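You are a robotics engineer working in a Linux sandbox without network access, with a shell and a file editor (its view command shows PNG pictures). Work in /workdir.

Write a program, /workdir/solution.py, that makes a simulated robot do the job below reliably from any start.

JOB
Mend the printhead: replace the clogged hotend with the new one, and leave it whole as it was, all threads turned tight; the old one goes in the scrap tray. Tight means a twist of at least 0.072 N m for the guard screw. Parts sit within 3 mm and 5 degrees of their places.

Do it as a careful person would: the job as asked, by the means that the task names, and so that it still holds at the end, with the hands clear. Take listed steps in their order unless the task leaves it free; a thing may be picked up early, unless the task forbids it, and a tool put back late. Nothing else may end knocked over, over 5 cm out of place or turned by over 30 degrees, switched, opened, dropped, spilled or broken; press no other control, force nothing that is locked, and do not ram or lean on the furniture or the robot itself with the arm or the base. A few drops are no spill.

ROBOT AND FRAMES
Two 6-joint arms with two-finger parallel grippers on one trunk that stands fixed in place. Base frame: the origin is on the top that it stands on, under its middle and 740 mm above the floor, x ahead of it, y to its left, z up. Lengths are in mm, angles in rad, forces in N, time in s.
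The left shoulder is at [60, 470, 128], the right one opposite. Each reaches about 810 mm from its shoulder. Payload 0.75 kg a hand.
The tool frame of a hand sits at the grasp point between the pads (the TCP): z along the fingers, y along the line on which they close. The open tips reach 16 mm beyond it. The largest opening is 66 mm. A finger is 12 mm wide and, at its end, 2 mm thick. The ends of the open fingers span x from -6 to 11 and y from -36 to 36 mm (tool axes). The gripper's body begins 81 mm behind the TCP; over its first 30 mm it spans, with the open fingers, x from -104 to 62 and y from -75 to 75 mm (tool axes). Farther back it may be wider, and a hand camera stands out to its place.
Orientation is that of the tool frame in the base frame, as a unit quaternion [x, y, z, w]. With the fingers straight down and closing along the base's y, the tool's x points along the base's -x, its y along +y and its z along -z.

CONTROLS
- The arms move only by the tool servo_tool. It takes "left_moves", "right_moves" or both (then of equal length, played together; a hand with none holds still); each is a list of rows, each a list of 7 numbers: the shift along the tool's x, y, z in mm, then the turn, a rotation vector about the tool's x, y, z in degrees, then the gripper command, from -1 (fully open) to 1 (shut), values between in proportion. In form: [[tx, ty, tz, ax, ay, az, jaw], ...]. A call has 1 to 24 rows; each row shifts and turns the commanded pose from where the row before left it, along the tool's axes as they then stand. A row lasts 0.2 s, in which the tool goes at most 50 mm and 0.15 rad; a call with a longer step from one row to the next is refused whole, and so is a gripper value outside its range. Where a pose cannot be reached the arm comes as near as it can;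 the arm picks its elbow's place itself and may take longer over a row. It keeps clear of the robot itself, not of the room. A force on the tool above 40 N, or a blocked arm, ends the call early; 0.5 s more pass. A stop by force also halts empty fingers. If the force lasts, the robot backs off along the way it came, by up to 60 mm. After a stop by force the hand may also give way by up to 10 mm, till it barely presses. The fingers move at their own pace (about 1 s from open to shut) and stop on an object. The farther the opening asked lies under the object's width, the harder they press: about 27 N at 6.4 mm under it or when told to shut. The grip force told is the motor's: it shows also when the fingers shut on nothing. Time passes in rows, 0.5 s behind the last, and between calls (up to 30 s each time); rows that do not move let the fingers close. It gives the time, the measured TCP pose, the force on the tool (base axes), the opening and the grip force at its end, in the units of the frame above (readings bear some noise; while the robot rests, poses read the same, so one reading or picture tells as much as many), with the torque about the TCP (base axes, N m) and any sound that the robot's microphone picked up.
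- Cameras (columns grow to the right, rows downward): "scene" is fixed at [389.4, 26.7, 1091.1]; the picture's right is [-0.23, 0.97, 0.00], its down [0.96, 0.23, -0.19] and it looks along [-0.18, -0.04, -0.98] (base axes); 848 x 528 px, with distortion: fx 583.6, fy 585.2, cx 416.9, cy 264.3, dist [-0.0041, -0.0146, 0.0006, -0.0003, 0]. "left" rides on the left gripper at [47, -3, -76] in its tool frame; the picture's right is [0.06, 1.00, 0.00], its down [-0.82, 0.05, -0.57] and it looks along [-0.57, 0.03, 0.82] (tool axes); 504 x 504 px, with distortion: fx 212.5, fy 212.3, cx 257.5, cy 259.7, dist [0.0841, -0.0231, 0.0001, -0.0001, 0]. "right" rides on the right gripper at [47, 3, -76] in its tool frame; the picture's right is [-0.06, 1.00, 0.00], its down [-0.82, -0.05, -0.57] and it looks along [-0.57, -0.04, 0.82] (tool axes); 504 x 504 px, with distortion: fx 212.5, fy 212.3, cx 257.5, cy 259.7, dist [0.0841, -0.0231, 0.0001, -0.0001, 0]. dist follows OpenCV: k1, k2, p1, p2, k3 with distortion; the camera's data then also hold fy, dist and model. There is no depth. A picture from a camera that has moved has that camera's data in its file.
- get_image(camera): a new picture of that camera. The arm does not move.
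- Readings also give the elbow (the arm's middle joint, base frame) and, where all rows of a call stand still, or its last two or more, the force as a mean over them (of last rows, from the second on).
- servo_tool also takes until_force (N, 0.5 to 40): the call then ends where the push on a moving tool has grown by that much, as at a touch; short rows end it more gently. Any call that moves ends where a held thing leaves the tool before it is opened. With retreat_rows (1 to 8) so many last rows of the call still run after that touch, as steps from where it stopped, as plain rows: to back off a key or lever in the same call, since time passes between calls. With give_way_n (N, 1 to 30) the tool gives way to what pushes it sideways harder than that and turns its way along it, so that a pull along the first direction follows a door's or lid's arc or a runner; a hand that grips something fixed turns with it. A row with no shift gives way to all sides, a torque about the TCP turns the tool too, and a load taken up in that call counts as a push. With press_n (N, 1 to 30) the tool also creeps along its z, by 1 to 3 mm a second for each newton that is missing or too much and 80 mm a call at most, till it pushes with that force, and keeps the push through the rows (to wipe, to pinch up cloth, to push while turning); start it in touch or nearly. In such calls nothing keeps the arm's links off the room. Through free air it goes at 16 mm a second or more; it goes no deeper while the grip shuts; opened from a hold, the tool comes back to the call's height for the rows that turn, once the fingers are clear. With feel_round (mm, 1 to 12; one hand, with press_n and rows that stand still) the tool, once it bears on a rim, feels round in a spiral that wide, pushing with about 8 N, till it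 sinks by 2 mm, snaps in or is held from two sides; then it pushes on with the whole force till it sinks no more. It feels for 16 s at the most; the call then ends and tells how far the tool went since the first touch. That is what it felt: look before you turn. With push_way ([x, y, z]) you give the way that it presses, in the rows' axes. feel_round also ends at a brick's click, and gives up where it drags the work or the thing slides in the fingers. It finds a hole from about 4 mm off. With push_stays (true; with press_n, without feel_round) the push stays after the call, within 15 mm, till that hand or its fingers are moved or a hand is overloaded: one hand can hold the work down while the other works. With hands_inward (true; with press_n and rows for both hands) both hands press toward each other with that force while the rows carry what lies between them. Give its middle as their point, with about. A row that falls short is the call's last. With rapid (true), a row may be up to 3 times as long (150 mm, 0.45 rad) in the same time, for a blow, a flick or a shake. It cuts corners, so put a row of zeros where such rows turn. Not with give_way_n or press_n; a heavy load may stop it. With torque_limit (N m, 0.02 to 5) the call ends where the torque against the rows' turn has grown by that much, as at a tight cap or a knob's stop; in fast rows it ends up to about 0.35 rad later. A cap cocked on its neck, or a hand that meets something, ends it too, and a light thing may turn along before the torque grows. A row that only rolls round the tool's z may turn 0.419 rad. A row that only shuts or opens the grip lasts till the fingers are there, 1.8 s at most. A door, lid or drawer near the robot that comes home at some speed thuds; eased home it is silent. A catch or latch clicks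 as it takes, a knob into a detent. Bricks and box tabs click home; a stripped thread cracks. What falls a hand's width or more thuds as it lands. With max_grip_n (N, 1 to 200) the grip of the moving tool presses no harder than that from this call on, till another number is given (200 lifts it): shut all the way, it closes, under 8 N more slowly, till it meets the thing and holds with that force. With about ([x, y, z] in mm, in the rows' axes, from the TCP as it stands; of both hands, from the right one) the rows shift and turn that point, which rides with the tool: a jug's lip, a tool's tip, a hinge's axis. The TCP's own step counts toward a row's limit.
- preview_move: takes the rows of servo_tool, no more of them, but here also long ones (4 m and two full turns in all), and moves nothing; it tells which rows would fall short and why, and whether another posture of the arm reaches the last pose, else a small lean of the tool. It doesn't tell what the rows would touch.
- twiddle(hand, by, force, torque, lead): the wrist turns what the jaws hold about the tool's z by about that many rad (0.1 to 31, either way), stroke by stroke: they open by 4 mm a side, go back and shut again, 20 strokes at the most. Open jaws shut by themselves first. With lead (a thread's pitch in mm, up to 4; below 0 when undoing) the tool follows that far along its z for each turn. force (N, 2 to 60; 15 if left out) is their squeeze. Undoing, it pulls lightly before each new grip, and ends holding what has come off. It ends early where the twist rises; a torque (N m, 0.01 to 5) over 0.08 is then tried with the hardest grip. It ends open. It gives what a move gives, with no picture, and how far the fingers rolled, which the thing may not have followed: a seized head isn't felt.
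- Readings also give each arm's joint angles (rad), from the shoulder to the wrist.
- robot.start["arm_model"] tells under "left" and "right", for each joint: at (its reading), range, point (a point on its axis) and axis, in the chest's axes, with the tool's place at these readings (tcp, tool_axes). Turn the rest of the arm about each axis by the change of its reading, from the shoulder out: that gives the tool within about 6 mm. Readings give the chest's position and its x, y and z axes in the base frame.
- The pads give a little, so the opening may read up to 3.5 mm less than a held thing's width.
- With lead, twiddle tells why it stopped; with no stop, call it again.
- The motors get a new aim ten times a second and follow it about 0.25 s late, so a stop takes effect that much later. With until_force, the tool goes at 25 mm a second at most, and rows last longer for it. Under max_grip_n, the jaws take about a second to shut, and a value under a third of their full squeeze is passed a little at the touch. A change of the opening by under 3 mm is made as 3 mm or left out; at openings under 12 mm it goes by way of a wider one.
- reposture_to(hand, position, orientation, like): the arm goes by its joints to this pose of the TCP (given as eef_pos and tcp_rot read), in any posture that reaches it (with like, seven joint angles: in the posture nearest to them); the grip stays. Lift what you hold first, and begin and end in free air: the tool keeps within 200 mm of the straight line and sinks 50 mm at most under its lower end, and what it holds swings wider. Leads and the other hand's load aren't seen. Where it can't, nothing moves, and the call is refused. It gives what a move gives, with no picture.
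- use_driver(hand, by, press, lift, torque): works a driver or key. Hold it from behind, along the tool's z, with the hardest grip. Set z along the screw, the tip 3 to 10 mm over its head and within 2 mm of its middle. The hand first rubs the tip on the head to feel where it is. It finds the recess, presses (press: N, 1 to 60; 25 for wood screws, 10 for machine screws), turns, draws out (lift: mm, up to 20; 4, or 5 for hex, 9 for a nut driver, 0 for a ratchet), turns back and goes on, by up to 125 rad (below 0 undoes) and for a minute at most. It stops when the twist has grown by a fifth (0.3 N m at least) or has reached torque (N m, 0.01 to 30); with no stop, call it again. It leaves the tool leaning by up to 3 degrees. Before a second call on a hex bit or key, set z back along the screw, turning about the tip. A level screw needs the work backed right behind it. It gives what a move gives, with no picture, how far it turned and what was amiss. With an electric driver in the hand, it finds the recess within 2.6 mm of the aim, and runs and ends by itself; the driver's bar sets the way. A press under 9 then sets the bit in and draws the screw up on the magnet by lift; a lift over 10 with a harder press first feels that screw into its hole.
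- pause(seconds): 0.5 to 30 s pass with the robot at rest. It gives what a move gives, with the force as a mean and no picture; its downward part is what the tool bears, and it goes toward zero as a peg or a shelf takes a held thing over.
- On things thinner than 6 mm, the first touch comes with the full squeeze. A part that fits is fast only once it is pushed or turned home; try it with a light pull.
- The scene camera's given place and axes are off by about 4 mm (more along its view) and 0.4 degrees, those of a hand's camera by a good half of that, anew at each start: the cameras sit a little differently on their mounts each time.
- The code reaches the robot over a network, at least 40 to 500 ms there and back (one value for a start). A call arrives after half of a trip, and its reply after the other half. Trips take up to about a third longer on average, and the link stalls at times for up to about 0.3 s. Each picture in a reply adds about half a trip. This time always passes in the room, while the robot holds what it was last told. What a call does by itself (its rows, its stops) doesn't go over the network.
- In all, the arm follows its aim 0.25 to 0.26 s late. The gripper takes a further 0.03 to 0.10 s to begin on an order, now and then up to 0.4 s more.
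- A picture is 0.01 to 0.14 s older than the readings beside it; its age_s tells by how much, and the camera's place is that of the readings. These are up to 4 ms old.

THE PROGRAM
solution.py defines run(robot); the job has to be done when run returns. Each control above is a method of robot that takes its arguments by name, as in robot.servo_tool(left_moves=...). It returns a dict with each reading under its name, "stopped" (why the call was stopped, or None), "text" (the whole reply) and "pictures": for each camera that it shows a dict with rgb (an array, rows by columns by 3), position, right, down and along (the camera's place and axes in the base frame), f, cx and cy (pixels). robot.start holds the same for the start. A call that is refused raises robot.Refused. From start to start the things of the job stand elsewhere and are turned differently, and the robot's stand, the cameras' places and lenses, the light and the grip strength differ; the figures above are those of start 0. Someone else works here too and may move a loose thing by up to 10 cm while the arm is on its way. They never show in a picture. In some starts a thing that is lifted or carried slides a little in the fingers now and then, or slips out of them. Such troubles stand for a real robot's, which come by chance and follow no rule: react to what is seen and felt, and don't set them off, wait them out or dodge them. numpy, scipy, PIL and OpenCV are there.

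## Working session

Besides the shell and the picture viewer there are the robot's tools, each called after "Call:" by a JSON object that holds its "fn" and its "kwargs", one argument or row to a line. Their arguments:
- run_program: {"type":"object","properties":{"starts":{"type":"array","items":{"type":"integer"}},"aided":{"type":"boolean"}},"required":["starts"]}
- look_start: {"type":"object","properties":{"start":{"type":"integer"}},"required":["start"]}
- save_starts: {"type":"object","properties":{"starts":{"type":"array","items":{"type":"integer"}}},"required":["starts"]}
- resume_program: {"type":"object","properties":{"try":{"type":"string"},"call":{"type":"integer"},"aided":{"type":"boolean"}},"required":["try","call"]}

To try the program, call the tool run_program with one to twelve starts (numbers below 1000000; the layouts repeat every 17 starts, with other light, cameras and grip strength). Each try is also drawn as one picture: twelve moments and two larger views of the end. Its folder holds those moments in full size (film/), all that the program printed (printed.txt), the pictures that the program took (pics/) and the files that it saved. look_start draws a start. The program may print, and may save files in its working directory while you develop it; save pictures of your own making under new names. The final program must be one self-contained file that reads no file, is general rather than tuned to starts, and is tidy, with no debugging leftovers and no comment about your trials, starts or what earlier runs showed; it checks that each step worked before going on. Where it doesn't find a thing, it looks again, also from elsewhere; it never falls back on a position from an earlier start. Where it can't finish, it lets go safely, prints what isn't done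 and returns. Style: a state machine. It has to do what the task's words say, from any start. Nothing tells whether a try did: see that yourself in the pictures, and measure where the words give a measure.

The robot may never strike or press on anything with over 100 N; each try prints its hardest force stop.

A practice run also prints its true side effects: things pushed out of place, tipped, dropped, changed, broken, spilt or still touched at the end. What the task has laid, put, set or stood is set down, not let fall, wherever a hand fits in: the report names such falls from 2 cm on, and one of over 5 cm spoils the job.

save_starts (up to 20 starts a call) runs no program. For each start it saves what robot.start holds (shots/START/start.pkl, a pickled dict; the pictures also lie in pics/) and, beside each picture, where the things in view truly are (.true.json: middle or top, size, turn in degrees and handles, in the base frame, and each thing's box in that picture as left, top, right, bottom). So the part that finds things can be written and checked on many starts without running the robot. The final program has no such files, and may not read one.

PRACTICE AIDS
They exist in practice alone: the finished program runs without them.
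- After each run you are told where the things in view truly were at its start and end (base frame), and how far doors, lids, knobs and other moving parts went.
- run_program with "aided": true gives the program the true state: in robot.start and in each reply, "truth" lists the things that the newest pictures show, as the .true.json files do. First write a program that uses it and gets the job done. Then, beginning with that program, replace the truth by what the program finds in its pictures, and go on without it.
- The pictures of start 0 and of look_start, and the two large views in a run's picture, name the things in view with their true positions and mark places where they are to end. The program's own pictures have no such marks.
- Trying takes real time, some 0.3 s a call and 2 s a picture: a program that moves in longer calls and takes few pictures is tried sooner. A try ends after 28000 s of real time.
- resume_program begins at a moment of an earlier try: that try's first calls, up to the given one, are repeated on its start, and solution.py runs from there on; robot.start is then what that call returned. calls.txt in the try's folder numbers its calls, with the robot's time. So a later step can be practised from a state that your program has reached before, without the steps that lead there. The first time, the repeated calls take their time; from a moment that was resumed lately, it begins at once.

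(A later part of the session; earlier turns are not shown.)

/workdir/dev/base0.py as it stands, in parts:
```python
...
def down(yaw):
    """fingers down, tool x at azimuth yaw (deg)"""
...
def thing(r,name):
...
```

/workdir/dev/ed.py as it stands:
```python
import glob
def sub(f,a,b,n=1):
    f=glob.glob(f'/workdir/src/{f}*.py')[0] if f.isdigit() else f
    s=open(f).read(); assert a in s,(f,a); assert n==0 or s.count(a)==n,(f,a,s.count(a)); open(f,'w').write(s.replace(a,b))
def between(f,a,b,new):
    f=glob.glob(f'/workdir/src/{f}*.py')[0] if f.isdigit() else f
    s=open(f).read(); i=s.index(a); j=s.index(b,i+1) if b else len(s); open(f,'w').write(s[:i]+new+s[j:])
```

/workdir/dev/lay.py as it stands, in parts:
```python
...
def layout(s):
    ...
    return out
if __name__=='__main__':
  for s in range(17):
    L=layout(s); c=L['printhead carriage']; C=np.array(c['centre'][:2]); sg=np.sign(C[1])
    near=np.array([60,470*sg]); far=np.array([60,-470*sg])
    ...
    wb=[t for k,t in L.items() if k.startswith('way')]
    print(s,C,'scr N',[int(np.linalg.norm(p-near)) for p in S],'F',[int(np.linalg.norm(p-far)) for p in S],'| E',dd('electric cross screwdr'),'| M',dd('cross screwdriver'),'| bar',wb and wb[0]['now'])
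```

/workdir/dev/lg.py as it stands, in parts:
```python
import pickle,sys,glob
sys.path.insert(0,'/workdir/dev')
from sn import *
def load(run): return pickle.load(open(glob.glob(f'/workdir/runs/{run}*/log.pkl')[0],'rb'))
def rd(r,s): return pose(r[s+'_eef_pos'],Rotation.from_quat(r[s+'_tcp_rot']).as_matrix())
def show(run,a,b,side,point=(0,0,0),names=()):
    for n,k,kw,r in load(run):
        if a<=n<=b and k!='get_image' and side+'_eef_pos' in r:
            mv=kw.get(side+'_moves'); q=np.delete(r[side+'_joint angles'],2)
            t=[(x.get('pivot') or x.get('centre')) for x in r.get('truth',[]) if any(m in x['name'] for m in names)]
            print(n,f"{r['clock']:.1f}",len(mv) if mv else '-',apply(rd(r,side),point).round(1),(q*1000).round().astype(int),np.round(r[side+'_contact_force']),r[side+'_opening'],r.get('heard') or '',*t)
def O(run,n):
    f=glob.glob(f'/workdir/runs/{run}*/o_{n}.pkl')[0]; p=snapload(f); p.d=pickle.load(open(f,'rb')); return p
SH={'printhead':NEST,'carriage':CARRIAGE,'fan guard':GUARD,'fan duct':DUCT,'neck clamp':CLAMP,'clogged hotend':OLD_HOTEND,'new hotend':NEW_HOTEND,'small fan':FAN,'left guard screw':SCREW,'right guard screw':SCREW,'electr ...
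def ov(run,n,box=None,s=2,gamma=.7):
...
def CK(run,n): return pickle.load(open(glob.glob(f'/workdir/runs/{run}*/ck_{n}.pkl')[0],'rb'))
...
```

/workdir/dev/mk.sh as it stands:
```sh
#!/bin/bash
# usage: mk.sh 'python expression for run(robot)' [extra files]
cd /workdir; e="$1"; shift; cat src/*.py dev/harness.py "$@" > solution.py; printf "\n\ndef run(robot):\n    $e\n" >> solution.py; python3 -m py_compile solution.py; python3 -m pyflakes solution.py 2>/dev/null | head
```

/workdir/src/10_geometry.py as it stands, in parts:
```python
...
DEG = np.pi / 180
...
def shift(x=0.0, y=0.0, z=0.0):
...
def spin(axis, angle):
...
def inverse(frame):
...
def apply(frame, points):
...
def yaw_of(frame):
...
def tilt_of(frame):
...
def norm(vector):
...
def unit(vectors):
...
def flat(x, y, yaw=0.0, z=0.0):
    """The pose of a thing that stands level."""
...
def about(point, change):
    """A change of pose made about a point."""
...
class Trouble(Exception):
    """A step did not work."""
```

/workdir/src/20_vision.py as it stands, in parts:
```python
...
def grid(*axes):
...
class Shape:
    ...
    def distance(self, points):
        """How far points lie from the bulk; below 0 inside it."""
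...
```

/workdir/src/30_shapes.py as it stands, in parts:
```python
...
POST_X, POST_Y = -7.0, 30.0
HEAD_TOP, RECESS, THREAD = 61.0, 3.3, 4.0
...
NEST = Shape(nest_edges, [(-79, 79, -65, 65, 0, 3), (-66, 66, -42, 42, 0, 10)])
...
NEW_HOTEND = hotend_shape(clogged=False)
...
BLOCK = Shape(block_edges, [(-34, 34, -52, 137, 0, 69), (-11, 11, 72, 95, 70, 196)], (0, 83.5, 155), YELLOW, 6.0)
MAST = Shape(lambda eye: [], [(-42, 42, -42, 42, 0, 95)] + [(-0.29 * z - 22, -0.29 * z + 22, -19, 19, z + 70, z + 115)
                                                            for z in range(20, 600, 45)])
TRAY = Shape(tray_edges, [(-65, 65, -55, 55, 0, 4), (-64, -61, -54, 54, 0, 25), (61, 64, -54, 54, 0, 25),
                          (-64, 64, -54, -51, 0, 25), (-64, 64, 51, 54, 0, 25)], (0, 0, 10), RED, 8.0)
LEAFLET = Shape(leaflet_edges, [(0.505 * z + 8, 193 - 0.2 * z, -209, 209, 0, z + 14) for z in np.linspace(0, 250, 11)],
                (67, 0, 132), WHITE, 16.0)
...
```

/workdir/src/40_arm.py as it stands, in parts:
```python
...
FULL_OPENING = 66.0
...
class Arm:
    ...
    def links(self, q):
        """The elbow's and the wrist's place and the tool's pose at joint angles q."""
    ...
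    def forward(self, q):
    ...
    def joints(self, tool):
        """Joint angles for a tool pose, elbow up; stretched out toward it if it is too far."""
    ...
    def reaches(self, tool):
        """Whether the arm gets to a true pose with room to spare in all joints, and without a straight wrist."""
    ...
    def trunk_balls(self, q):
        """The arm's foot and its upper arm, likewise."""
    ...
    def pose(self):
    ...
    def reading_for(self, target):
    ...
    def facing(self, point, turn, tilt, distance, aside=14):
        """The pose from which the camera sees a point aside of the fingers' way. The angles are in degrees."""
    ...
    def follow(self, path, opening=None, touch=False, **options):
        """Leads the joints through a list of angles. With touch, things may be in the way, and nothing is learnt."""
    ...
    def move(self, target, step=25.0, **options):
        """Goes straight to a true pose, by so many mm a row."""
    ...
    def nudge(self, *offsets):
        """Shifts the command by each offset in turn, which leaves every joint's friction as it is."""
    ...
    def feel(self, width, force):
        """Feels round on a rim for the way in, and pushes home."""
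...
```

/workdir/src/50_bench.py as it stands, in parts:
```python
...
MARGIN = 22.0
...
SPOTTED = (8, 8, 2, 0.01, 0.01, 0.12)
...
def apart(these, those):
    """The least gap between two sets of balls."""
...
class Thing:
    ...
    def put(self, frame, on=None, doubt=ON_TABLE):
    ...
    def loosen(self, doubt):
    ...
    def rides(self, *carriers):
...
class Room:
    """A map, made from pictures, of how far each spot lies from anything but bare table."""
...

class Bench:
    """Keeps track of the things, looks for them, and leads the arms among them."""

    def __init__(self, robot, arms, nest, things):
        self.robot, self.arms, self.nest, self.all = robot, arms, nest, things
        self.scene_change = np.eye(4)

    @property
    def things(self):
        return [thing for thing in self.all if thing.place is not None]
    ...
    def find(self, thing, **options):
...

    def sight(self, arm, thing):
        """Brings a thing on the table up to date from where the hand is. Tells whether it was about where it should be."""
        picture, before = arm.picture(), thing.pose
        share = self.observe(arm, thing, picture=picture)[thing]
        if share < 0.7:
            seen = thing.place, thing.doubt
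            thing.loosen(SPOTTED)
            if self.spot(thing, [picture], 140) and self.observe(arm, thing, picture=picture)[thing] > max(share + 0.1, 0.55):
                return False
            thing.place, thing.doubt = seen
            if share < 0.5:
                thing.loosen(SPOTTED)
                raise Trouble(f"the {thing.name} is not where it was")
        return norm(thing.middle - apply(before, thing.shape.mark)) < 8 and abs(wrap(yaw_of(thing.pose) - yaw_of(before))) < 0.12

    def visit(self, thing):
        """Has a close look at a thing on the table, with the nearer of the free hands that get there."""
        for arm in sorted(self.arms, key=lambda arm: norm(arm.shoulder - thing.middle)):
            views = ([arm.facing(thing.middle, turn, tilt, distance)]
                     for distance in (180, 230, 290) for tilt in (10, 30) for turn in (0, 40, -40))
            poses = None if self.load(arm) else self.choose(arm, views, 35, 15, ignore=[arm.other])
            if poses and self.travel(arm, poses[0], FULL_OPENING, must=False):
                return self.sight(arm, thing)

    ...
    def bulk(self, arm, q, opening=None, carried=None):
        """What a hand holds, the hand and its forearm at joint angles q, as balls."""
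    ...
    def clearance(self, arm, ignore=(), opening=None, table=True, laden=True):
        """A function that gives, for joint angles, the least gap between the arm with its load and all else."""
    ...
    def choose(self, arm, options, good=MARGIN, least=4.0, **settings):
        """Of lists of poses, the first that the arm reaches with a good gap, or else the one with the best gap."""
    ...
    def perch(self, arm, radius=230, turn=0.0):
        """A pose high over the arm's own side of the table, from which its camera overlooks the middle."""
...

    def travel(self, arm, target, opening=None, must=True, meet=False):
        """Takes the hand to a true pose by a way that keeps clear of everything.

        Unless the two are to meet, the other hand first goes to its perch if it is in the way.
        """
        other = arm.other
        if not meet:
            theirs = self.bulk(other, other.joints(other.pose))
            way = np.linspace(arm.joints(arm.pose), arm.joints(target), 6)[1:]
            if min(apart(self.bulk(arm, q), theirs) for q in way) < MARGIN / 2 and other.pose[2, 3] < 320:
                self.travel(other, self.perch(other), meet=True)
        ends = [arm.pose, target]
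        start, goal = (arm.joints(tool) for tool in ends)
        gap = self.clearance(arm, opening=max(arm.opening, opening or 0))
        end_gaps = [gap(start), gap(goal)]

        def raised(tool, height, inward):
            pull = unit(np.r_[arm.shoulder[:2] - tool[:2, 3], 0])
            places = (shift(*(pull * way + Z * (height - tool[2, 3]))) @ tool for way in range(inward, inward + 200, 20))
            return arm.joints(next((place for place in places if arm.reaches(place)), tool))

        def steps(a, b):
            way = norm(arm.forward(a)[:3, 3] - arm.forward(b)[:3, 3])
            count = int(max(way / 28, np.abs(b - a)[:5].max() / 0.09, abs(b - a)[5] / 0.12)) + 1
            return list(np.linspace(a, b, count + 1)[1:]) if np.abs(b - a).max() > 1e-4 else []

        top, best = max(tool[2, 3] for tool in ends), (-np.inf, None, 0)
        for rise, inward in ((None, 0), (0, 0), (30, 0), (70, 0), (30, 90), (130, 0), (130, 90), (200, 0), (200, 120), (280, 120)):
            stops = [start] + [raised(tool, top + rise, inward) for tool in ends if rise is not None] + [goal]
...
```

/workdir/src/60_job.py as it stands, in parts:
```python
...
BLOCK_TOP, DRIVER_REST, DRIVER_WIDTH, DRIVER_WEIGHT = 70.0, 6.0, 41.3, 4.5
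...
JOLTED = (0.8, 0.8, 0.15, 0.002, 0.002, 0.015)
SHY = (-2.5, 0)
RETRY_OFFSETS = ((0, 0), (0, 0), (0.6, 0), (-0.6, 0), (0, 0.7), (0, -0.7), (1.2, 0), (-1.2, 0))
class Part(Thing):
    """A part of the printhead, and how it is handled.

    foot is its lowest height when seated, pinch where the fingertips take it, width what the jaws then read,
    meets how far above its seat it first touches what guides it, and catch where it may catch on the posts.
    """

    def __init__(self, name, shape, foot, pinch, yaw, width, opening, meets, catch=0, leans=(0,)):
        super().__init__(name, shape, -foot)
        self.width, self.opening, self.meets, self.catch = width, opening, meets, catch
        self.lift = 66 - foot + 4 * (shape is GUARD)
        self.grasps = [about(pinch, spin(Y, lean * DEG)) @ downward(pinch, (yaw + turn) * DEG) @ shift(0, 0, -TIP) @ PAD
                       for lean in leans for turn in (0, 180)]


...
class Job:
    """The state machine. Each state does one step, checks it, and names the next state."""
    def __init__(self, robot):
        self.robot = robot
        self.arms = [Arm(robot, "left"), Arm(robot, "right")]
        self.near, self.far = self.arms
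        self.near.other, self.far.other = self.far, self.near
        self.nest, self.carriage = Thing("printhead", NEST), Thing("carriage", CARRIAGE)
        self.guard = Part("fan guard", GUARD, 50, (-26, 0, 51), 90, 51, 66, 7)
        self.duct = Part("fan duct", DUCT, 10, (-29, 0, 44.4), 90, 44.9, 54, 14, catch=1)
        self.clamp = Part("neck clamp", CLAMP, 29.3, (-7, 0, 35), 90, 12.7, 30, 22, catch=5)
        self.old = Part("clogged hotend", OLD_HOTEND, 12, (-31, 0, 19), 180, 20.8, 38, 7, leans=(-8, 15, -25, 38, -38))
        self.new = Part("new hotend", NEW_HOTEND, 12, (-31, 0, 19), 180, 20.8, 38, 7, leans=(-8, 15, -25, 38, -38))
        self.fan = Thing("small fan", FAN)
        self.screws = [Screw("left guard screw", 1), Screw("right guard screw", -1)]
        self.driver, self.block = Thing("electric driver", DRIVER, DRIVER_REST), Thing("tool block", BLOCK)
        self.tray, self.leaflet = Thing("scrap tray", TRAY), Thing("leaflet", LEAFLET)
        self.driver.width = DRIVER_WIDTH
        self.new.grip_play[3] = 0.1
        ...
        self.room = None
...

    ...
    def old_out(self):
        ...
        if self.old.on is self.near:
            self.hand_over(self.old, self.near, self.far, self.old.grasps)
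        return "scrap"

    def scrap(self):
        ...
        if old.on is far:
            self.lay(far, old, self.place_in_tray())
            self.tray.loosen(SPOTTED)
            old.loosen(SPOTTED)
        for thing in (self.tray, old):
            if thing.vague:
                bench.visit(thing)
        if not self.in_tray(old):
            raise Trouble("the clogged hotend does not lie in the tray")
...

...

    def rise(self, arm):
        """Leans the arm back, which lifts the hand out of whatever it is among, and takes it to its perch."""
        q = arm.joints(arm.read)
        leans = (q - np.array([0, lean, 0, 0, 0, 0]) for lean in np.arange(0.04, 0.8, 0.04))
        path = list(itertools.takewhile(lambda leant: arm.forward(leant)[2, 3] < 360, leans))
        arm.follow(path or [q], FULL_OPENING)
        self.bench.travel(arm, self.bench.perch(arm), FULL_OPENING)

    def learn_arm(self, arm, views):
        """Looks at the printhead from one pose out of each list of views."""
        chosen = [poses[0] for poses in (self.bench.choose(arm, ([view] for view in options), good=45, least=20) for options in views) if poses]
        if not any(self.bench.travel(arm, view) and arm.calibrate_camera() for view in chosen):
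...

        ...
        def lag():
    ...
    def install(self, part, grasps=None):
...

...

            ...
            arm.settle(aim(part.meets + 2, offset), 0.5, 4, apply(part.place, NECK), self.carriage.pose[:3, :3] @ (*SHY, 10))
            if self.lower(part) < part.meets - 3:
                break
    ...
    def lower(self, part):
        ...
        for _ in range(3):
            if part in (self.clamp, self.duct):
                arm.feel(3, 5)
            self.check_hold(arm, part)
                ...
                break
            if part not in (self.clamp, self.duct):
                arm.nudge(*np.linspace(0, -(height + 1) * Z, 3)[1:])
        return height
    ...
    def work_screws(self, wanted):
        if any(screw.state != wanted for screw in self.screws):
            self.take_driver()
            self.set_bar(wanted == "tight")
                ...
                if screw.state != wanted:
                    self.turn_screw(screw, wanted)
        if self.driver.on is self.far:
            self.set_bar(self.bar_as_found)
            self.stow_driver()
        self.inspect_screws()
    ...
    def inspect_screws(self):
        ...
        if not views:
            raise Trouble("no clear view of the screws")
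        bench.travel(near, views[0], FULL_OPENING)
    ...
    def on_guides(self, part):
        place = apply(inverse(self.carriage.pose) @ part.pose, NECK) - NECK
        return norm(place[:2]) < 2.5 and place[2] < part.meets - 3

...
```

```bash
cd /workdir && python3 - <<'E'
import sys; sys.path.insert(0,'dev')
from ed import *
between('60','    def rise(self, arm):','    def learn_arm','''    def rise(self, arm):
        """Lifts the hand out of whatever it is among, leaning the arm back where it is far out, and takes it to its perch."""
        path = [arm.joints(arm.read)]
        while arm.forward(path[-1])[2, 3] < 330:
            _, wrist, tool = arm.links(path[-1])
            far_out = norm((wrist - arm.shoulder)[:2]) > 260
            path.append(path[-1] - (0, 0.04, 0, 0, 0, 0) if far_out else arm.joints(shift(0, 0, 20) @ tool))
        arm.follow(path, FULL_OPENING)
        self.bench.travel(arm, self.bench.perch(arm), FULL_OPENING)

''')
sub('60','''    meets how far above its seat it first touches what guides it, and catch where it may catch on the posts.
    """

    def __init__(self, name, shape, foot, pinch, yaw, width, opening, meets, catch=0, leans=(0,)):
        super().__init__(name, shape, -foot)
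        self.width, self.opening, self.meets, self.catch = width, opening, meets, catch
''','''    meets how far above its seat it first touches what guides it, guided from where on it finds its seat by itself,
    and catch where it may catch on the posts.
    """

    def __init__(self, name, shape, foot, pinch, yaw, width, opening, meets, guided, catch=0, leans=(0,)):
        super().__init__(name, shape, -foot)
        self.width, self.opening, self.meets, self.guided, self.catch = width, opening, meets, guided, catch
''')
sub('60','90, 51, 66, 7)','90, 51, 66, 7, 1.5)')
sub('60','54, 14, catch=1)','54, 14, 11, catch=1)')
sub('60','30, 22, catch=5)','30, 22, 19, catch=5)')
sub('60','38, 7, leans=','38, 7, 4, leans=',2)
sub('60','if self.lower(part) < part.meets - 3:','if self.lower(part) < part.guided:')
sub('60','place[2] < part.meets - 3','place[2] < part.guided')
sub('60','''            if part in (self.clamp, self.duct):
                arm.feel(3, 5)''','''            if part is not self.new:
                arm.feel(3, 5)''')
sub('60','''            if part not in (self.clamp, self.duct):
                arm.nudge(*''','''            if part is self.new:
                arm.nudge(*''')
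sub('50','''    def sight(self, arm, thing):''','''    def sight(self, arm, thing, least=0.5):''')
sub('50','''            if share < 0.5:
                thing.loosen(SPOTTED)''','''            if share < least:
                thing.loosen(SPOTTED)''')
sub('50','''    def visit(self, thing):''','''    def visit(self, thing, **options):''')
sub('50','''                return self.sight(arm, thing)''','''                return self.sight(arm, thing, **options)''')
sub('60','''        for thing in (self.tray, old):
            if thing.vague:
                bench.visit(thing)
''','''        if self.tray.vague or old.vague:
            bench.visit(self.tray)
            bench.visit(old, least=FAINT)
''')
sub('60','''SHY = (-2.5, 0)''','''FAINT = 0.25
SHY = (-2.5, 0)''')
E
cat > dev/dry.py <<'E'
"""dry run of the planner: perfect arms, truth instead of pictures. usage: dry.py layout [seed] [-v]"""
import sys,time; sys.path.insert(0,'/workdir/dev')
from lg import *
from lay import layout
import json, traceback
def truth_of(k):
    L=layout(k); out={}
    def F(t,c,z=0): return flat(t['centre'][0],t['centre'][1],(t['yaw']+90)*DEG,z)@shift(-c[0],-c[1])
    out['printhead']=F(L['printhead carriage'],(0,0))
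    out['new hotend']=F(L['new hotend'],(-32,0),-12)
    t=L['scrap tray']; out['scrap tray']=flat(*t['centre'][:2],(t['yaw']+90)*DEG)
    e=L['electric cross screwdr']; m=L['cross screwdriver']; b=L['tool block']
    d=np.subtract(m['centre'],e['centre'])[:2]; y=(b['yaw']+90)*DEG
    if np.array([-np.sin(y),np.cos(y)])@d<0: y+=np.pi
    out['tool block']=flat(*b['centre'][:2],y)@shift(0,-42.5)
    out['electric driver']=flat(*out['tool block'][:2,3],(e['yaw']+90)*DEG,6)
    t=L['leaflet']; c=np.array(t['centre'][:2]); y=(t['yaw']+90)*DEG
    if np.array([np.cos(y),np.sin(y)])@(c-out['printhead'][:2,3])<0: y+=np.pi
    out['leaflet']=flat(*c,y)@shift(-96.5)
    return out
class Fake:
    class Refused(Exception): pass
    def __init__(s,k):
        s.start=pickle.load(open(f'/workdir/shots/{k}/start.pkl','rb')); s.n=0; s.clock=0; s.state={k:v for k,v in s.start.items() if k.startswith(('left','right'))}
    def servo_tool(s,**kw):
        s.n+=1
        for arm in s.job.arms:
            rows=kw.get(arm.side+'_moves')
            if rows:
                c=arm.command
                for m in rows: c=c@pose(m[:3],np.array(m[3:6])*DEG)
                s.clock+=0.2*len(rows)+0.7
                q=arm.joints(c)
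                if (q<arm.limits[:,0]).any() or (q>arm.limits[:,1]).any(): s.notes.append(f'limit {arm.side} {q.round(2)} in {s.where}')
                s.state[arm.side+'_eef_pos']=c[:3,3]; s.state[arm.side+'_joint angles']=np.insert(q,2,0)
                op=(1-rows[-1][6])*33
                if op<1: op=s.width.get(arm.side,0) if not s.job.bench.load(arm) else [t for t in s.job.bench.things if t.on is arm][0].width
                s.state[arm.side+'_opening']=op
        return dict(s.state,stopped=None,heard='click')
def dry(k,seed=0,verbose=False,moves=None,stop=None):
    rng=np.random.default_rng(seed); TR=truth_of(k)
    if seed:
        ch=flat(*rng.normal(0,6,2),rng.normal(0,.01)); TR={n:ch@f for n,f in TR.items()}
        TR['electric driver']=TR['electric driver']@spin(Z,rng.normal(0,.05))
    r=Fake(k); job=Job(r); r.job=job; r.width={}; r.notes=[]; r.where=''; b=job.bench; r.TR=TR
    if moves: moves(TR,rng)
    for a in job.arms:
        a.lag[:]=0; a.lag[:,1]=1e-9; a.learn_lag=lambda way:None; a.bend=lambda q,weight=None:0*q; a.picture=lambda blank=True:None; a.calibrate_camera=lambda:True; a.anchor=lambda:np.eye(4)
    b.scene_picture=lambda:None
    def observe(arm,*subjects,**kw):
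        arm.sightings=[0,0,0]; arm.sighted=None
        for t in subjects: t.loosen((.3,.3,.3,.003,.003,.003))
        return {t:1. for t in b.things}
    b.observe=observe
    def spot(t,pictures,span=None,shape=None):
        if t.place is None: t.put(TR[t.name],doubt=SPOTTED)
        return True
    b.spot=spot; b.find=lambda t,**k:spot(t,None)
    def sight(arm,t,**k): t.loosen((.3,.3,.3,.003,.003,.003)); return True
    b.sight=sight
    job.check_hold=lambda *a:None; job.carriage_lifted=lambda *a:False
    def lower(part): job.near.move(job.carriage.pose@inverse(part.place)); return 0
    job.lower=lower; job.run_driver=lambda w:True; job.set_bit=lambda *a:True
    def read_bar(p): job.bar=(1,False) if job.bar is None else (1,not job.bar[1]) if r.where=='set_bar' else job.bar
    job.read_bar=read_bar
    def inspect():
        near=job.near; between=apply(job.guard.pose,(POST_X,0,HEAD_TOP))
        v=b.choose(near,([near.facing(between,turn,tilt,d)] for d in (140,165) for tilt in (32,22) for turn in (0,30,-30,60,-60)))
        if not v: raise Trouble('no clear view of the screws')
        b.travel(near,v[0],FULL_OPENING)
    job.inspect_screws=inspect
    def map_room():
        for arm in job.arms: b.travel(arm,b.perch(arm),FULL_OPENING)
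        R=Room.__new__(Room); xs,ys=(np.arange(lo,hi,R.STEP) for lo,hi in zip(R.CORNER,(500,480))); cells=grid(xs,ys,[1.0]); bare=(cells[:,0]>-100)&(np.abs(cells[:,1])<400)
        for sh,f in [(MAST,np.eye(4))]+[(t.shape,t.pose) for t in b.things if t.on is None]:
            bx=sh.boxes[sh.boxes[:,2,0]+f[2,3]<100]; p=apply(inverse(f),cells)[:,:2]
            bare&=~((p[None]>bx[:,None,:2,0]-6)&(p[None]<bx[:,None,:2,1]+6)).all(2).any(0)
        for a in job.arms: bare&=np.linalg.norm(cells[:,:2]-a.shoulder[:2],axis=1)>110
        R.map=cv2.distanceTransform(np.uint8(np.pad(bare.reshape(len(xs),len(ys))[1:-1,1:-1],1)),cv2.DIST_L2,5)*R.STEP; job.room=R
    job.map_room=map_room
    for name in ('take','take_driver','set_bar','turn_screw','stow_driver','hand_over','park','place_in_tray','install'):
        def w(f=getattr(job,name),name=name):
            def g(*a,**k):
                old=r.where; r.where=name
                if name=='take': r.width[a[0].side]=a[1].width
                if name=='take_driver': r.width[job.far.side]=DRIVER_WIDTH
                if name=='hand_over': r.notes.append('ho:'+a[0].name[:3])
                if verbose: print(' >',name,*[getattr(x,'name',getattr(x,'side','')) for x in a])
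                try: return f(*a,**k)
                finally: r.where=old
            return g
        setattr(job,name,w())
    state='survey'; count=0
    try:
        while state!='done' and state!=stop:
            if verbose: print(state)
            state=getattr(job,state)(); count+=1
            if count>30: raise Trouble('loop')
        res='ok'
    except Trouble as t:
        tb=traceback.extract_tb(sys.exc_info()[2]); res=f'FAIL {state}: {t} '+'>'.join(f.name for f in tb if f.name not in('g','dry'))
    return job,r,res
if __name__=='__main__':
    ks=eval(sys.argv[1]); ks=[ks] if isinstance(ks,int) else ks; seeds=eval(sys.argv[2]) if len(sys.argv)>2 else [0]
    for k in ks:
        for seed in seeds:
            t=time.time(); job,r,res=dry(k,seed,'-v' in sys.argv); print(k,seed,res,r.n,'%.0fs %.0fcpu'%(r.clock,time.time()-t),*r.notes[:5],flush=True)
E
export OMP_NUM_THREADS=1 OPENBLAS_NUM_THREADS=1; (python3 dev/dry.py "range(0,9)" > /tmp/d1.txt 2>&1 &) ; python3 dev/dry.py "range(9,17)" > /tmp/d2.txt 2>&1; sleep 10; cat /tmp/d1.txt /tmp/d2.txt | cut -c1-230
```

```text
Traceback (most recent call last):
  File "/workdir/dev/dry.py", line 107, in <module>
    t=time.time(); job,r,res=dry(k,seed,'-v' in sys.argv); print(k,seed,res,r.n,'%.0fs %.0fcpu'%(r.clock,time.time()-t),*r.notes[:5],flush=True)
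                             ~~~^^^^^^^^^^^^^^^^^^^^^^^^^
  File "/workdir/dev/dry.py", line 41, in dry
    rng=np.random.default_rng(seed); TR=truth_of(k)
                                        ~~~~~~~~^^^
  File "/workdir/dev/dry.py", line 12, in truth_of
    e=L['electric cross screwdr']; m=L['cross screwdriver']; b=L['tool block']
                                     ~^^^^^^^^^^^^^^^^^^^^^
KeyError: 'cross screwdriver'
Traceback (most recent call last):
  File "/workdir/dev/dry.py", line 107, in <module>
    t=time.time(); job,r,res=dry(k,seed,'-v' in sys.argv); print(k,seed,res,r.n,'%.0fs %.0fcpu'%(r.clock,time.time()-t),*r.notes[:5],flush=True)
                             ~~~^^^^^^^^^^^^^^^^^^^^^^^^^
  File "/workdir/dev/dry.py", line 41, in dry
    rng=np.random.default_rng(seed); TR=truth_of(k)
                                        ~~~~~~~~^^^
  File "/workdir/dev/dry.py", line 11, in truth_of
    t=L['scrap tray']; out['scrap tray']=flat(*t['centre'][:2],(t['yaw']+90)*DEG)
      ~^^^^^^^^^^^^^^
KeyError: 'scrap tray'
```

```bash
cd /workdir && cat > /tmp/s.py <<'E'
import sys; sys.path.insert(0,'/workdir/dev')
from lay import layout
for k in range(17):
    L=layout(k); f=lambda n:(tuple(int(x) for x in L[n]['centre'][:2]),int(L[n]['yaw'])) if n in L else None
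    print(k,*[n[:6]+str(f(n)).replace(' ','') for n in ('printhead carriage','new hotend','scrap tray','electric cross screwdr','cross screwdriver','tool block','leaflet')])
E
python3 /tmp/s.py
```

```text
0 printh((112,-170),90) new ho((114,-13),167) scrap ((232,175),90) electr((81,223),66) cross None tool bNone leafleNone
1 printh((138,120),-90) new ho((149,-201),-4) scrap ((18,-225),-90) electr((277,-250),-103) cross ((296,-169),-103) tool b((286,-209),-103) leafle((435,142),-81)
2 printh((188,70),-90) new ho((41,-123),-133) scrap ((68,-275),-90) electr((247,-191),-111) cross ((276,-113),-111) tool b((261,-151),-111) leafle((482,96),-84)
3 printh((62,-120),90) new ho((200,10),134) scrap ((182,225),90) electr((-22,270),87) cross ((-26,187),87) tool b((-24,228),87) leafleNone
4 printh((88,170),-90) new ho((107,31),20) scrap None electr((195,-162),-92) cross None tool b((196,-120),-92) leafle((298,226),-85)
5 printh((188,70),-90) new ho((142,-125),83) scrap ((68,-275),-90) electr((338,-288),-12) cross ((286,-221),-53) tool b((311,-256),-53) leafle((491,71),-92)
6 printh((138,70),-90) new ho((216,-60),-126) scrap None electr((148,-243),-94) cross ((152,-160),-94) tool b((150,-201),-94) leafle((426,11),-78)
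7 printh((188,70),-90) new ho((111,-82),61) scrap ((126,-235),-115) electr((324,-303),-79) cross ((307,-222),-79) tool b((315,-262),-79) leafle((443,117),-85)
8 printh((138,120),-90) new ho((220,-10),38) scrap None electr((169,-211),-76) cross ((148,-131),-76) tool b((158,-171),-76) leafle((413,199),-85)
9 printh((188,70),-90) new ho((234,-46),-57) scrap None electr((190,-260),-88) cross ((186,-177),-88) tool b((188,-218),-88) leafle((442,22),-96)
10 printh((188,70),-90) new ho((274,-41),-100) scrap ((68,-275),-90) electr((251,-211),-54) cross ((201,-145),-54) tool b((225,-178),-54) leafle((472,17),-86)
11 printh((138,70),-90) new ho((158,-55),68) scrap ((81,-241),-46) electr((233,-321),-101) cross ((248,-239),-101) tool b((240,-280),-101) leafle((439,102),-83)
12 printh((188,120),-90) new ho((287,-5),114) scrap None electr((254,-184),-97) cross ((263,-101),-97) tool b((258,-142),-97) leafle((463,72),-92)
13 printh((188,70),-90) new ho((212,-53),108) scrap ((68,-275),-90) electr((182,-283),-89) cross ((180,-200),-89) tool b((180,-241),-89) leafle((423,67),-98)
14 printh((188,70),-90) new ho((202,-132),109) scrap None electr((221,-320),-109) cross ((247,-241),-109) tool b((233,-280),-109) leafle((455,44),-84)
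15 printh((188,70),-90) new ho((99,-88),-178) scrap None electr((291,-197),-85) cross ((283,-114),-85) tool b((286,-155),-85) leafle((477,-17),-84)
16 printh((138,120),-90) new ho((235,4),115) scrap None electr((200,-248),-64) cross ((163,-174),-64) tool b((181,-211),-64) leafle((394,-11),-91)
```

```bash
cd /workdir && python3 - <<'E'
import sys; sys.path.insert(0,'dev')
from ed import *
between('dev/dry.py',"    t=L['scrap tray']","    return out",'''    c=L['printhead carriage']['centre']
    t=L.get('scrap tray',dict(centre=(c[0]-120,c[1]-345),yaw=-90)); out['scrap tray']=flat(*t['centre'][:2],(t['yaw']+90)*DEG)
    e=L['electric cross screwdr']; b=L.get('tool block'); y=((b or e)['yaw']+90)*DEG
    out['tool block']=flat(*b['centre'][:2],y)@shift(0,-42.5) if b else flat(*e['centre'][:2],y)
    out['electric driver']=flat(*out['tool block'][:2,3],(e['yaw']+90)*DEG,6)
    t=L.get('leaflet')
    if t: out['leaflet']=flat(*t['centre'][:2],(t['yaw']+90)*DEG)@shift(-96.5)
    else: out['leaflet']=CK('066_start0',431)['things']['leaflet']['place']
''')
sub('dev/dry.py',"if t.place is None: t.put(TR[t.name],doubt=SPOTTED)","if t.place is None and TR[t.name] is not None: t.put(TR[t.name],doubt=SPOTTED)")
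sub('dev/dry.py',"TR={n:ch@f for n,f in TR.items()}","TR={n:None if f is None else ch@f for n,f in TR.items()}")
from lg import *
d=CK('066_start0',431)['things']
for n in ('leaflet','tool block','electric driver'): print(n,d[n]['place'] is not None and (d[n]['place'][:3,3],yaw_of(d[n]['place'])/DEG))
E
export OMP_NUM_THREADS=1 OPENBLAS_NUM_THREADS=1; (python3 dev/dry.py "range(0,9)" > /tmp/d1.txt 2>&1 &) ; python3 dev/dry.py "range(9,17)" > /tmp/d2.txt 2>&1; sleep 15; cat /tmp/d1.txt /tmp/d2.txt | cut -c1-230
```

```text
leaflet (array([ -73.39, -105.36,    0.  ]), np.float64(-179.51324483284796))
tool block (array([ 83.49, 221.64,   1.  ]), np.float64(155.81636647443133))
electric driver (array([ 82.81, 220.89,   7.47]), np.float64(142.08160103498614))
0 0 ok 271 512s 3cpu ho:clo ho:new
1 0 ok 277 533s 4cpu ho:clo ho:new
2 0 ok 272 502s 4cpu ho:clo ho:new
3 0 ok 258 494s 5cpu ho:clo
4 0 FAIL scrap: the right hand has no clear way scrap>pick_up>take>travel 124 236s 3cpu ho:clo
5 0 FAIL unscrew: the right hand has no clear way unscrew>work_screws>take_driver>travel 17 45s 0cpu
6 0 ok 272 503s 5cpu ho:clo ho:new
7 0 ok 262 494s 4cpu ho:clo
8 0 ok 259 507s 4cpu ho:clo
9 0 FAIL scrap: the right hand has no clear way scrap>place_in_tray>travel 133 250s 6cpu ho:clo
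10 0 ok 260 482s 7cpu ho:clo
11 0 ok 257 488s 4cpu ho:clo
12 0 ok 273 515s 4cpu ho:clo ho:new
13 0 ok 258 483s 4cpu ho:clo
14 0 ok 274 513s 4cpu ho:clo ho:new
15 0 ok 260 493s 4cpu ho:clo
16 0 ok 262 501s 4cpu ho:clo
```

```bash
cd /workdir && cat > dev/why.py <<'E'
import sys; sys.path.insert(0,'/workdir/dev')
import dry as D
from dry import *
def worst(b,arm,q,opening=None):
    balls=b.bulk(arm,q,opening); out=[]
    for n,sh,into in [('mast',MAST,np.eye(4))]+[(t.name,t.shape,inverse(t.pose)) for t in b.things if not t.rides(arm)]:
        d=sh.distance(apply(into,balls[:,:3]))-balls[:,3]; out.append((round(d.min()),n,int(d.argmin()-len(balls))))
    o=arm.other; oq=o.joints(o.pose)
    out+=[(round(apart(balls,np.vstack([o.trunk_balls(oq),o.balls(oq)]))),'other'),(round(apart(balls[:-7],arm.trunk_balls(q))),'self'),(round((balls[:,2]-balls[:,3]).min()),'table')]
    return sorted(out)[:2]
tr=Bench.travel
def travel(b,arm,target,opening=None,must=True,meet=False):
    try: return tr(b,arm,target,opening,must,meet)
    except Trouble:
        op=max(arm.opening,opening or 0)
        print('  from',arm.pose[:3,3].round(),arm.joints(arm.pose),worst(b,arm,arm.joints(arm.pose),op)); print('  to',target[:3,3].round(),arm.joints(target),arm.reaches(target),worst(b,arm,arm.joints(target),op)); raise
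Bench.travel=travel
if __name__=='__main__':
    for k,seed in eval(sys.argv[1]): job,r,res=dry(k,seed); print(k,seed,res)
E
python3 dev/why.py "[(4,0),(5,0),(9,0)]"
```

```text
  from [ 126. -249.  330.] [ 1.28 -0.37  1.6  -0.    1.91  0.  ] [(120, 'electric driver', -18), (169, 'self')]
  to [-68. 157.  62.] [ 1.95  0.98  0.68 -0.64  1.25 -1.84] True [(15, 'mast', -5), (37, 'clogged hotend', -18)]
4 0 FAIL scrap: the right hand has no clear way scrap>pick_up>take>travel>travel
  from [ 126. -250.  330.] [ 1.28 -0.37  1.6  -0.    1.91  0.  ] [(166, 'tool block', -18), (169, 'self')]
  to [ 380. -299.  213.] [ 0.33  0.35  1.27  0.35  2.05 -2.53] True [(21, 'electric driver', -23), (84, 'tool block', -18)]
5 0 FAIL unscrew: the right hand has no clear way unscrew>work_screws>take_driver>travel>travel
  from [-26. 161.  57.] [ 1.57  0.79  1.06  0.6   0.89 -1.08] [(27, 'mast', -12), (35, 'table')]
  to [  60. -275.   96.] [ 2.13 -0.23  2.44 -0.56  1.36  2.38] True [(55, 'tool block', -31), (60, 'scrap tray', -35)]
9 0 FAIL scrap: the right hand has no clear way scrap>place_in_tray>travel>travel
```

```bash
cd /workdir && python3 - <<'E'
import sys; sys.path.insert(0,'dev')
from ed import *
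between('50','    def travel(self, arm, target',None,'''    def travel(self, arm, target, opening=None, must=True, meet=False):
        """Takes the hand to a true pose by a way that keeps clear of everything.

        Unless the two are to meet, the other hand first goes to its perch if it is in the way.
        """
        other = arm.other
        start, goal = arm.joints(arm.pose), arm.joints(target)
        if not meet and other.pose[2, 3] < 320:
            theirs = self.bulk(other, other.joints(other.pose))
            if min(apart(self.bulk(arm, q), theirs) for q in np.linspace(start, goal, 6)[1:]) < MARGIN / 2:
                self.travel(other, self.perch(other), meet=True)
        gap = self.clearance(arm, opening=max(arm.opening, opening or 0))
        path = arm.reaches(target) and (must or gap(goal) >= 10) and Route(arm, start, goal, gap).plan()
        if not path:
            if must:
                raise Trouble(f"the {arm.side} hand has no clear way")
            return False
        offsets = np.linspace(arm.joints(arm.read) - start, arm.joints(arm.reading_for(target)) - goal, len(path) + 1)[1:]
        arm.follow(np.array(path) + offsets, opening)
        return True
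''')
sub('50','''class Bench:
''','''class Route:
    """Plans an arm's way between two sets of joint angles. gap(q) tells how much room there is at each."""

    def __init__(self, arm, start, goal, gap):
        self.arm, self.start, self.goal, self.gap = arm, start, goal, gap
        self.ends = [(arm.forward(q), gap(q)) for q in (start, goal)]

    def steps(self, a, b):
        way = norm(self.arm.forward(a)[:3, 3] - self.arm.forward(b)[:3, 3])
        count = int(max(way / 28, np.abs(b - a)[:5].max() / 0.09, abs(b - a)[5] / 0.12)) + 1
        return list(np.linspace(a, b, count + 1)[1:]) if np.abs(b - a).max() > 1e-4 else []

    def clear(self, q, margin):
        """Whether there is that margin at q; near the ends of the way, about as much as there will do."""
        place = self.arm.forward(q)[:3, 3]
        return self.gap(q) > min(margin, *(gap + margin / 90 * norm(place - tool[:3, 3]) for tool, gap in self.ends)) - 3

    def raised(self, tool, height, inward):
        """Joint angles for a tool pose lifted to a height, and drawn toward the shoulder as far as it needs."""
        pull = unit(np.r_[self.arm.shoulder[:2] - tool[:2, 3], 0])
        places = (shift(*(pull * way + Z * (height - tool[2, 3]))) @ tool for way in range(inward, inward + 200, 20))
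        return self.arm.joints(next(filter(self.arm.reaches, places), tool))

    def over_the_top(self, margin):
        """The straight way, or the lowest one that goes up, across and down."""
        top = max(tool[2, 3] for tool, _ in self.ends)
        for rise, inward in ((None, 0), (0, 0), (30, 0), (70, 0), (30, 90), (130, 0), (130, 90), (200, 0), (200, 120)):
            corners = [self.raised(tool, top + rise, inward) for tool, _ in self.ends if rise is not None]
            stops = [self.start, *corners, self.goal]
            path = [q for a, b in zip(stops, stops[1:]) for q in self.steps(a, b)] or [self.goal]
            if all(self.clear(q, margin) for q in path):
                return path

    def roundabout(self, margin):
        """A way found by growing clear ways from both ends till two meet. The hand tilts little more than at the ends."""
        arm, dice, trees = self.arm, np.random.default_rng(0), ([[self.start]], [[self.goal]])
        most_tilt = max(tilt_of(tool) for tool, _ in self.ends) + 0.3

        def fit(q):
            return arm.reaches(arm.forward(q)) and tilt_of(arm.forward(q)) < most_tilt and self.clear(q, margin)

        def nearest(tree, q):
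            return min(tree, key=lambda way: norm((way[-1] - q) * (1, 1, 1, 0.4, 0.4, 0.2)))

        for turn in range(400):
            aim = self.start + (self.goal - self.start) * dice.random() + dice.normal(size=6) * (0.3, 0.4, 0.4, 0.1, 0.3, 0.2)
            way = nearest(trees[turn % 2], aim)
            grown = list(itertools.takewhile(fit, self.steps(way[-1], aim)))
            if grown:
                way = way + grown + grown[-1:]
                trees[turn % 2].append(way)
                other = nearest(trees[1 - turn % 2], way[-1])
                link = self.steps(way[-1], other[-1])
                if all(map(fit, link)):
                    return (way + link + other[::-1])[::1 - 2 * (turn % 2)]

    def plan(self):
        """A list of joint angles that leads from the start to the goal, or None."""
        ways = (find(margin) for margin in (MARGIN, 9) for find in (self.over_the_top, self.roundabout))
        return next(filter(None, ways), None)


class Bench:
''')
E
export OMP_NUM_THREADS=1 OPENBLAS_NUM_THREADS=1; (python3 dev/dry.py "range(0,9)" "range(1,5)" > /tmp/d1.txt 2>&1 &) ; python3 dev/dry.py "range(9,17)" "range(1,5)" > /tmp/d2.txt 2>&1; sleep 25; cat /tmp/d1.txt /tmp/d2.txt | grep -v " ok .*cpu ho:clo\( ho:new\)*$" | cut -c1-230; cat /tmp/d1.txt /tmp/d2.txt | wc -l;  cat /tmp/d1.txt /tmp/d2.txt | awk '{print $6}' | sort -n | tail -3
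```

```text
68
7cpu
7cpu
8cpu
```

```bash
cd /workdir && cat > dev/drym.py <<'E'
import sys; sys.path.insert(0,'/workdir/dev')
from why import *
note=[]
def moves(TR,rng):
    shp={'printhead':NEST,'new hotend':NEW_HOTEND,'scrap tray':TRAY,'tool block':BLOCK,'leaflet':LEAFLET}
    n=['new hotend','scrap tray','new hotend','scrap tray','tool block'][rng.integers(5)]
    for _ in range(100):
        a=rng.random()*7; d=rng.uniform(40,100); c=apply(TR[n],shp[n].boxes[0].mean(1)); ch=shift(d*np.cos(a),d*np.sin(a))@about(c,spin(Z,rng.uniform(-.4,.4)))
        p=apply(ch@TR[n],shp[n].points)
        if p[:,0].min()>-90 and min([MAST.distance(p).min()]+[shp[m].distance(apply(inverse(TR[m]),p)).min() for m in shp if m!=n])>20 and min(np.linalg.norm(p[:,:2]-(60,y),axis=1).min() for y in (470,-470))>100: break
    else: return
    TR[n]=ch@TR[n]; note.append(f'{n}@{apply(ch,c)[:2].round()}')
    if n=='tool block': TR['electric driver']=ch@TR['electric driver']
if __name__=='__main__':
  for k in eval(sys.argv[1]):
    for seed in eval(sys.argv[2]):
        note.clear(); t=time.time(); job,r,res=dry(k,seed,'-v' in sys.argv,moves=moves); print(k,seed,res,*note,r.n,'%.0fs %.0fcpu'%(r.clock,time.time()-t),*r.notes[:5],flush=True)
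E
export OMP_NUM_THREADS=1 OPENBLAS_NUM_THREADS=1; (python3 dev/drym.py "range(0,17,2)" "range(10,20)" > /tmp/d1.txt 2>&1 &) ; timeout 560 python3 dev/drym.py "range(1,17,2)" "range(10,20)" > /tmp/d2.txt 2>&1; sleep 15; cat /tmp/d1.txt /tmp/d2.txt | grep -v " ok .*cpu\( ho:clo\| ho:new\)*$" | cut -c1-200; cat /tmp/d1.txt /tmp/d2.txt | wc -l
```

```text
0 10 FAIL fetch_new: the right hand cannot get at the new hotend fetch_new>pick_up>take tool block@[106. 246.] 145 274s 2cpu ho:clo
0 12 FAIL fetch_new: the right hand cannot get at the new hotend fetch_new>pick_up>take new hotend@[115.  93.] 144 271s 2cpu ho:clo
0 13 FAIL tighten: the driver does not reach the left guard screw tighten>work_screws>turn_screw new hotend@[202.  14.] 220 416s 3cpu ho:clo
0 15 FAIL unscrew: the far hand cannot get at the driver unscrew>work_screws>take_driver tool block@[  4. 223.] 16 41s 0cpu
4 12 FAIL fetch_new: the right hand cannot get at the new hotend fetch_new>pick_up>take new hotend@[77. -8.] 145 274s 2cpu ho:clo
1 10 FAIL fetch_new: the right hand cannot get at the new hotend fetch_new>pick_up>take tool block@[ 224. -163.] 146 275s 3cpu ho:clo
1 11 FAIL fetch_new: the right hand cannot get at the new hotend fetch_new>pick_up>take new hotend@[ 194. -201.] 149 289s 3cpu ho:clo
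1 14 FAIL fetch_new: the right hand cannot get at the new hotend fetch_new>pick_up>take scrap tray@[  62. -150.] 148 276s 3cpu ho:clo
5 10 FAIL unscrew: the far hand cannot get at the driver unscrew>work_screws>take_driver tool block@[ 350. -197.] 17 45s 0cpu
7 19 FAIL fetch_new: the left hand cannot get at the new hotend fetch_new>pick_up>take new hotend@[ 48. -81.] 148 276s 3cpu ho:clo
159
```

```bash
cd /workdir && dev/mk.sh "harness(robot, lambda j: j.run())"
```

```text
(no output)
```

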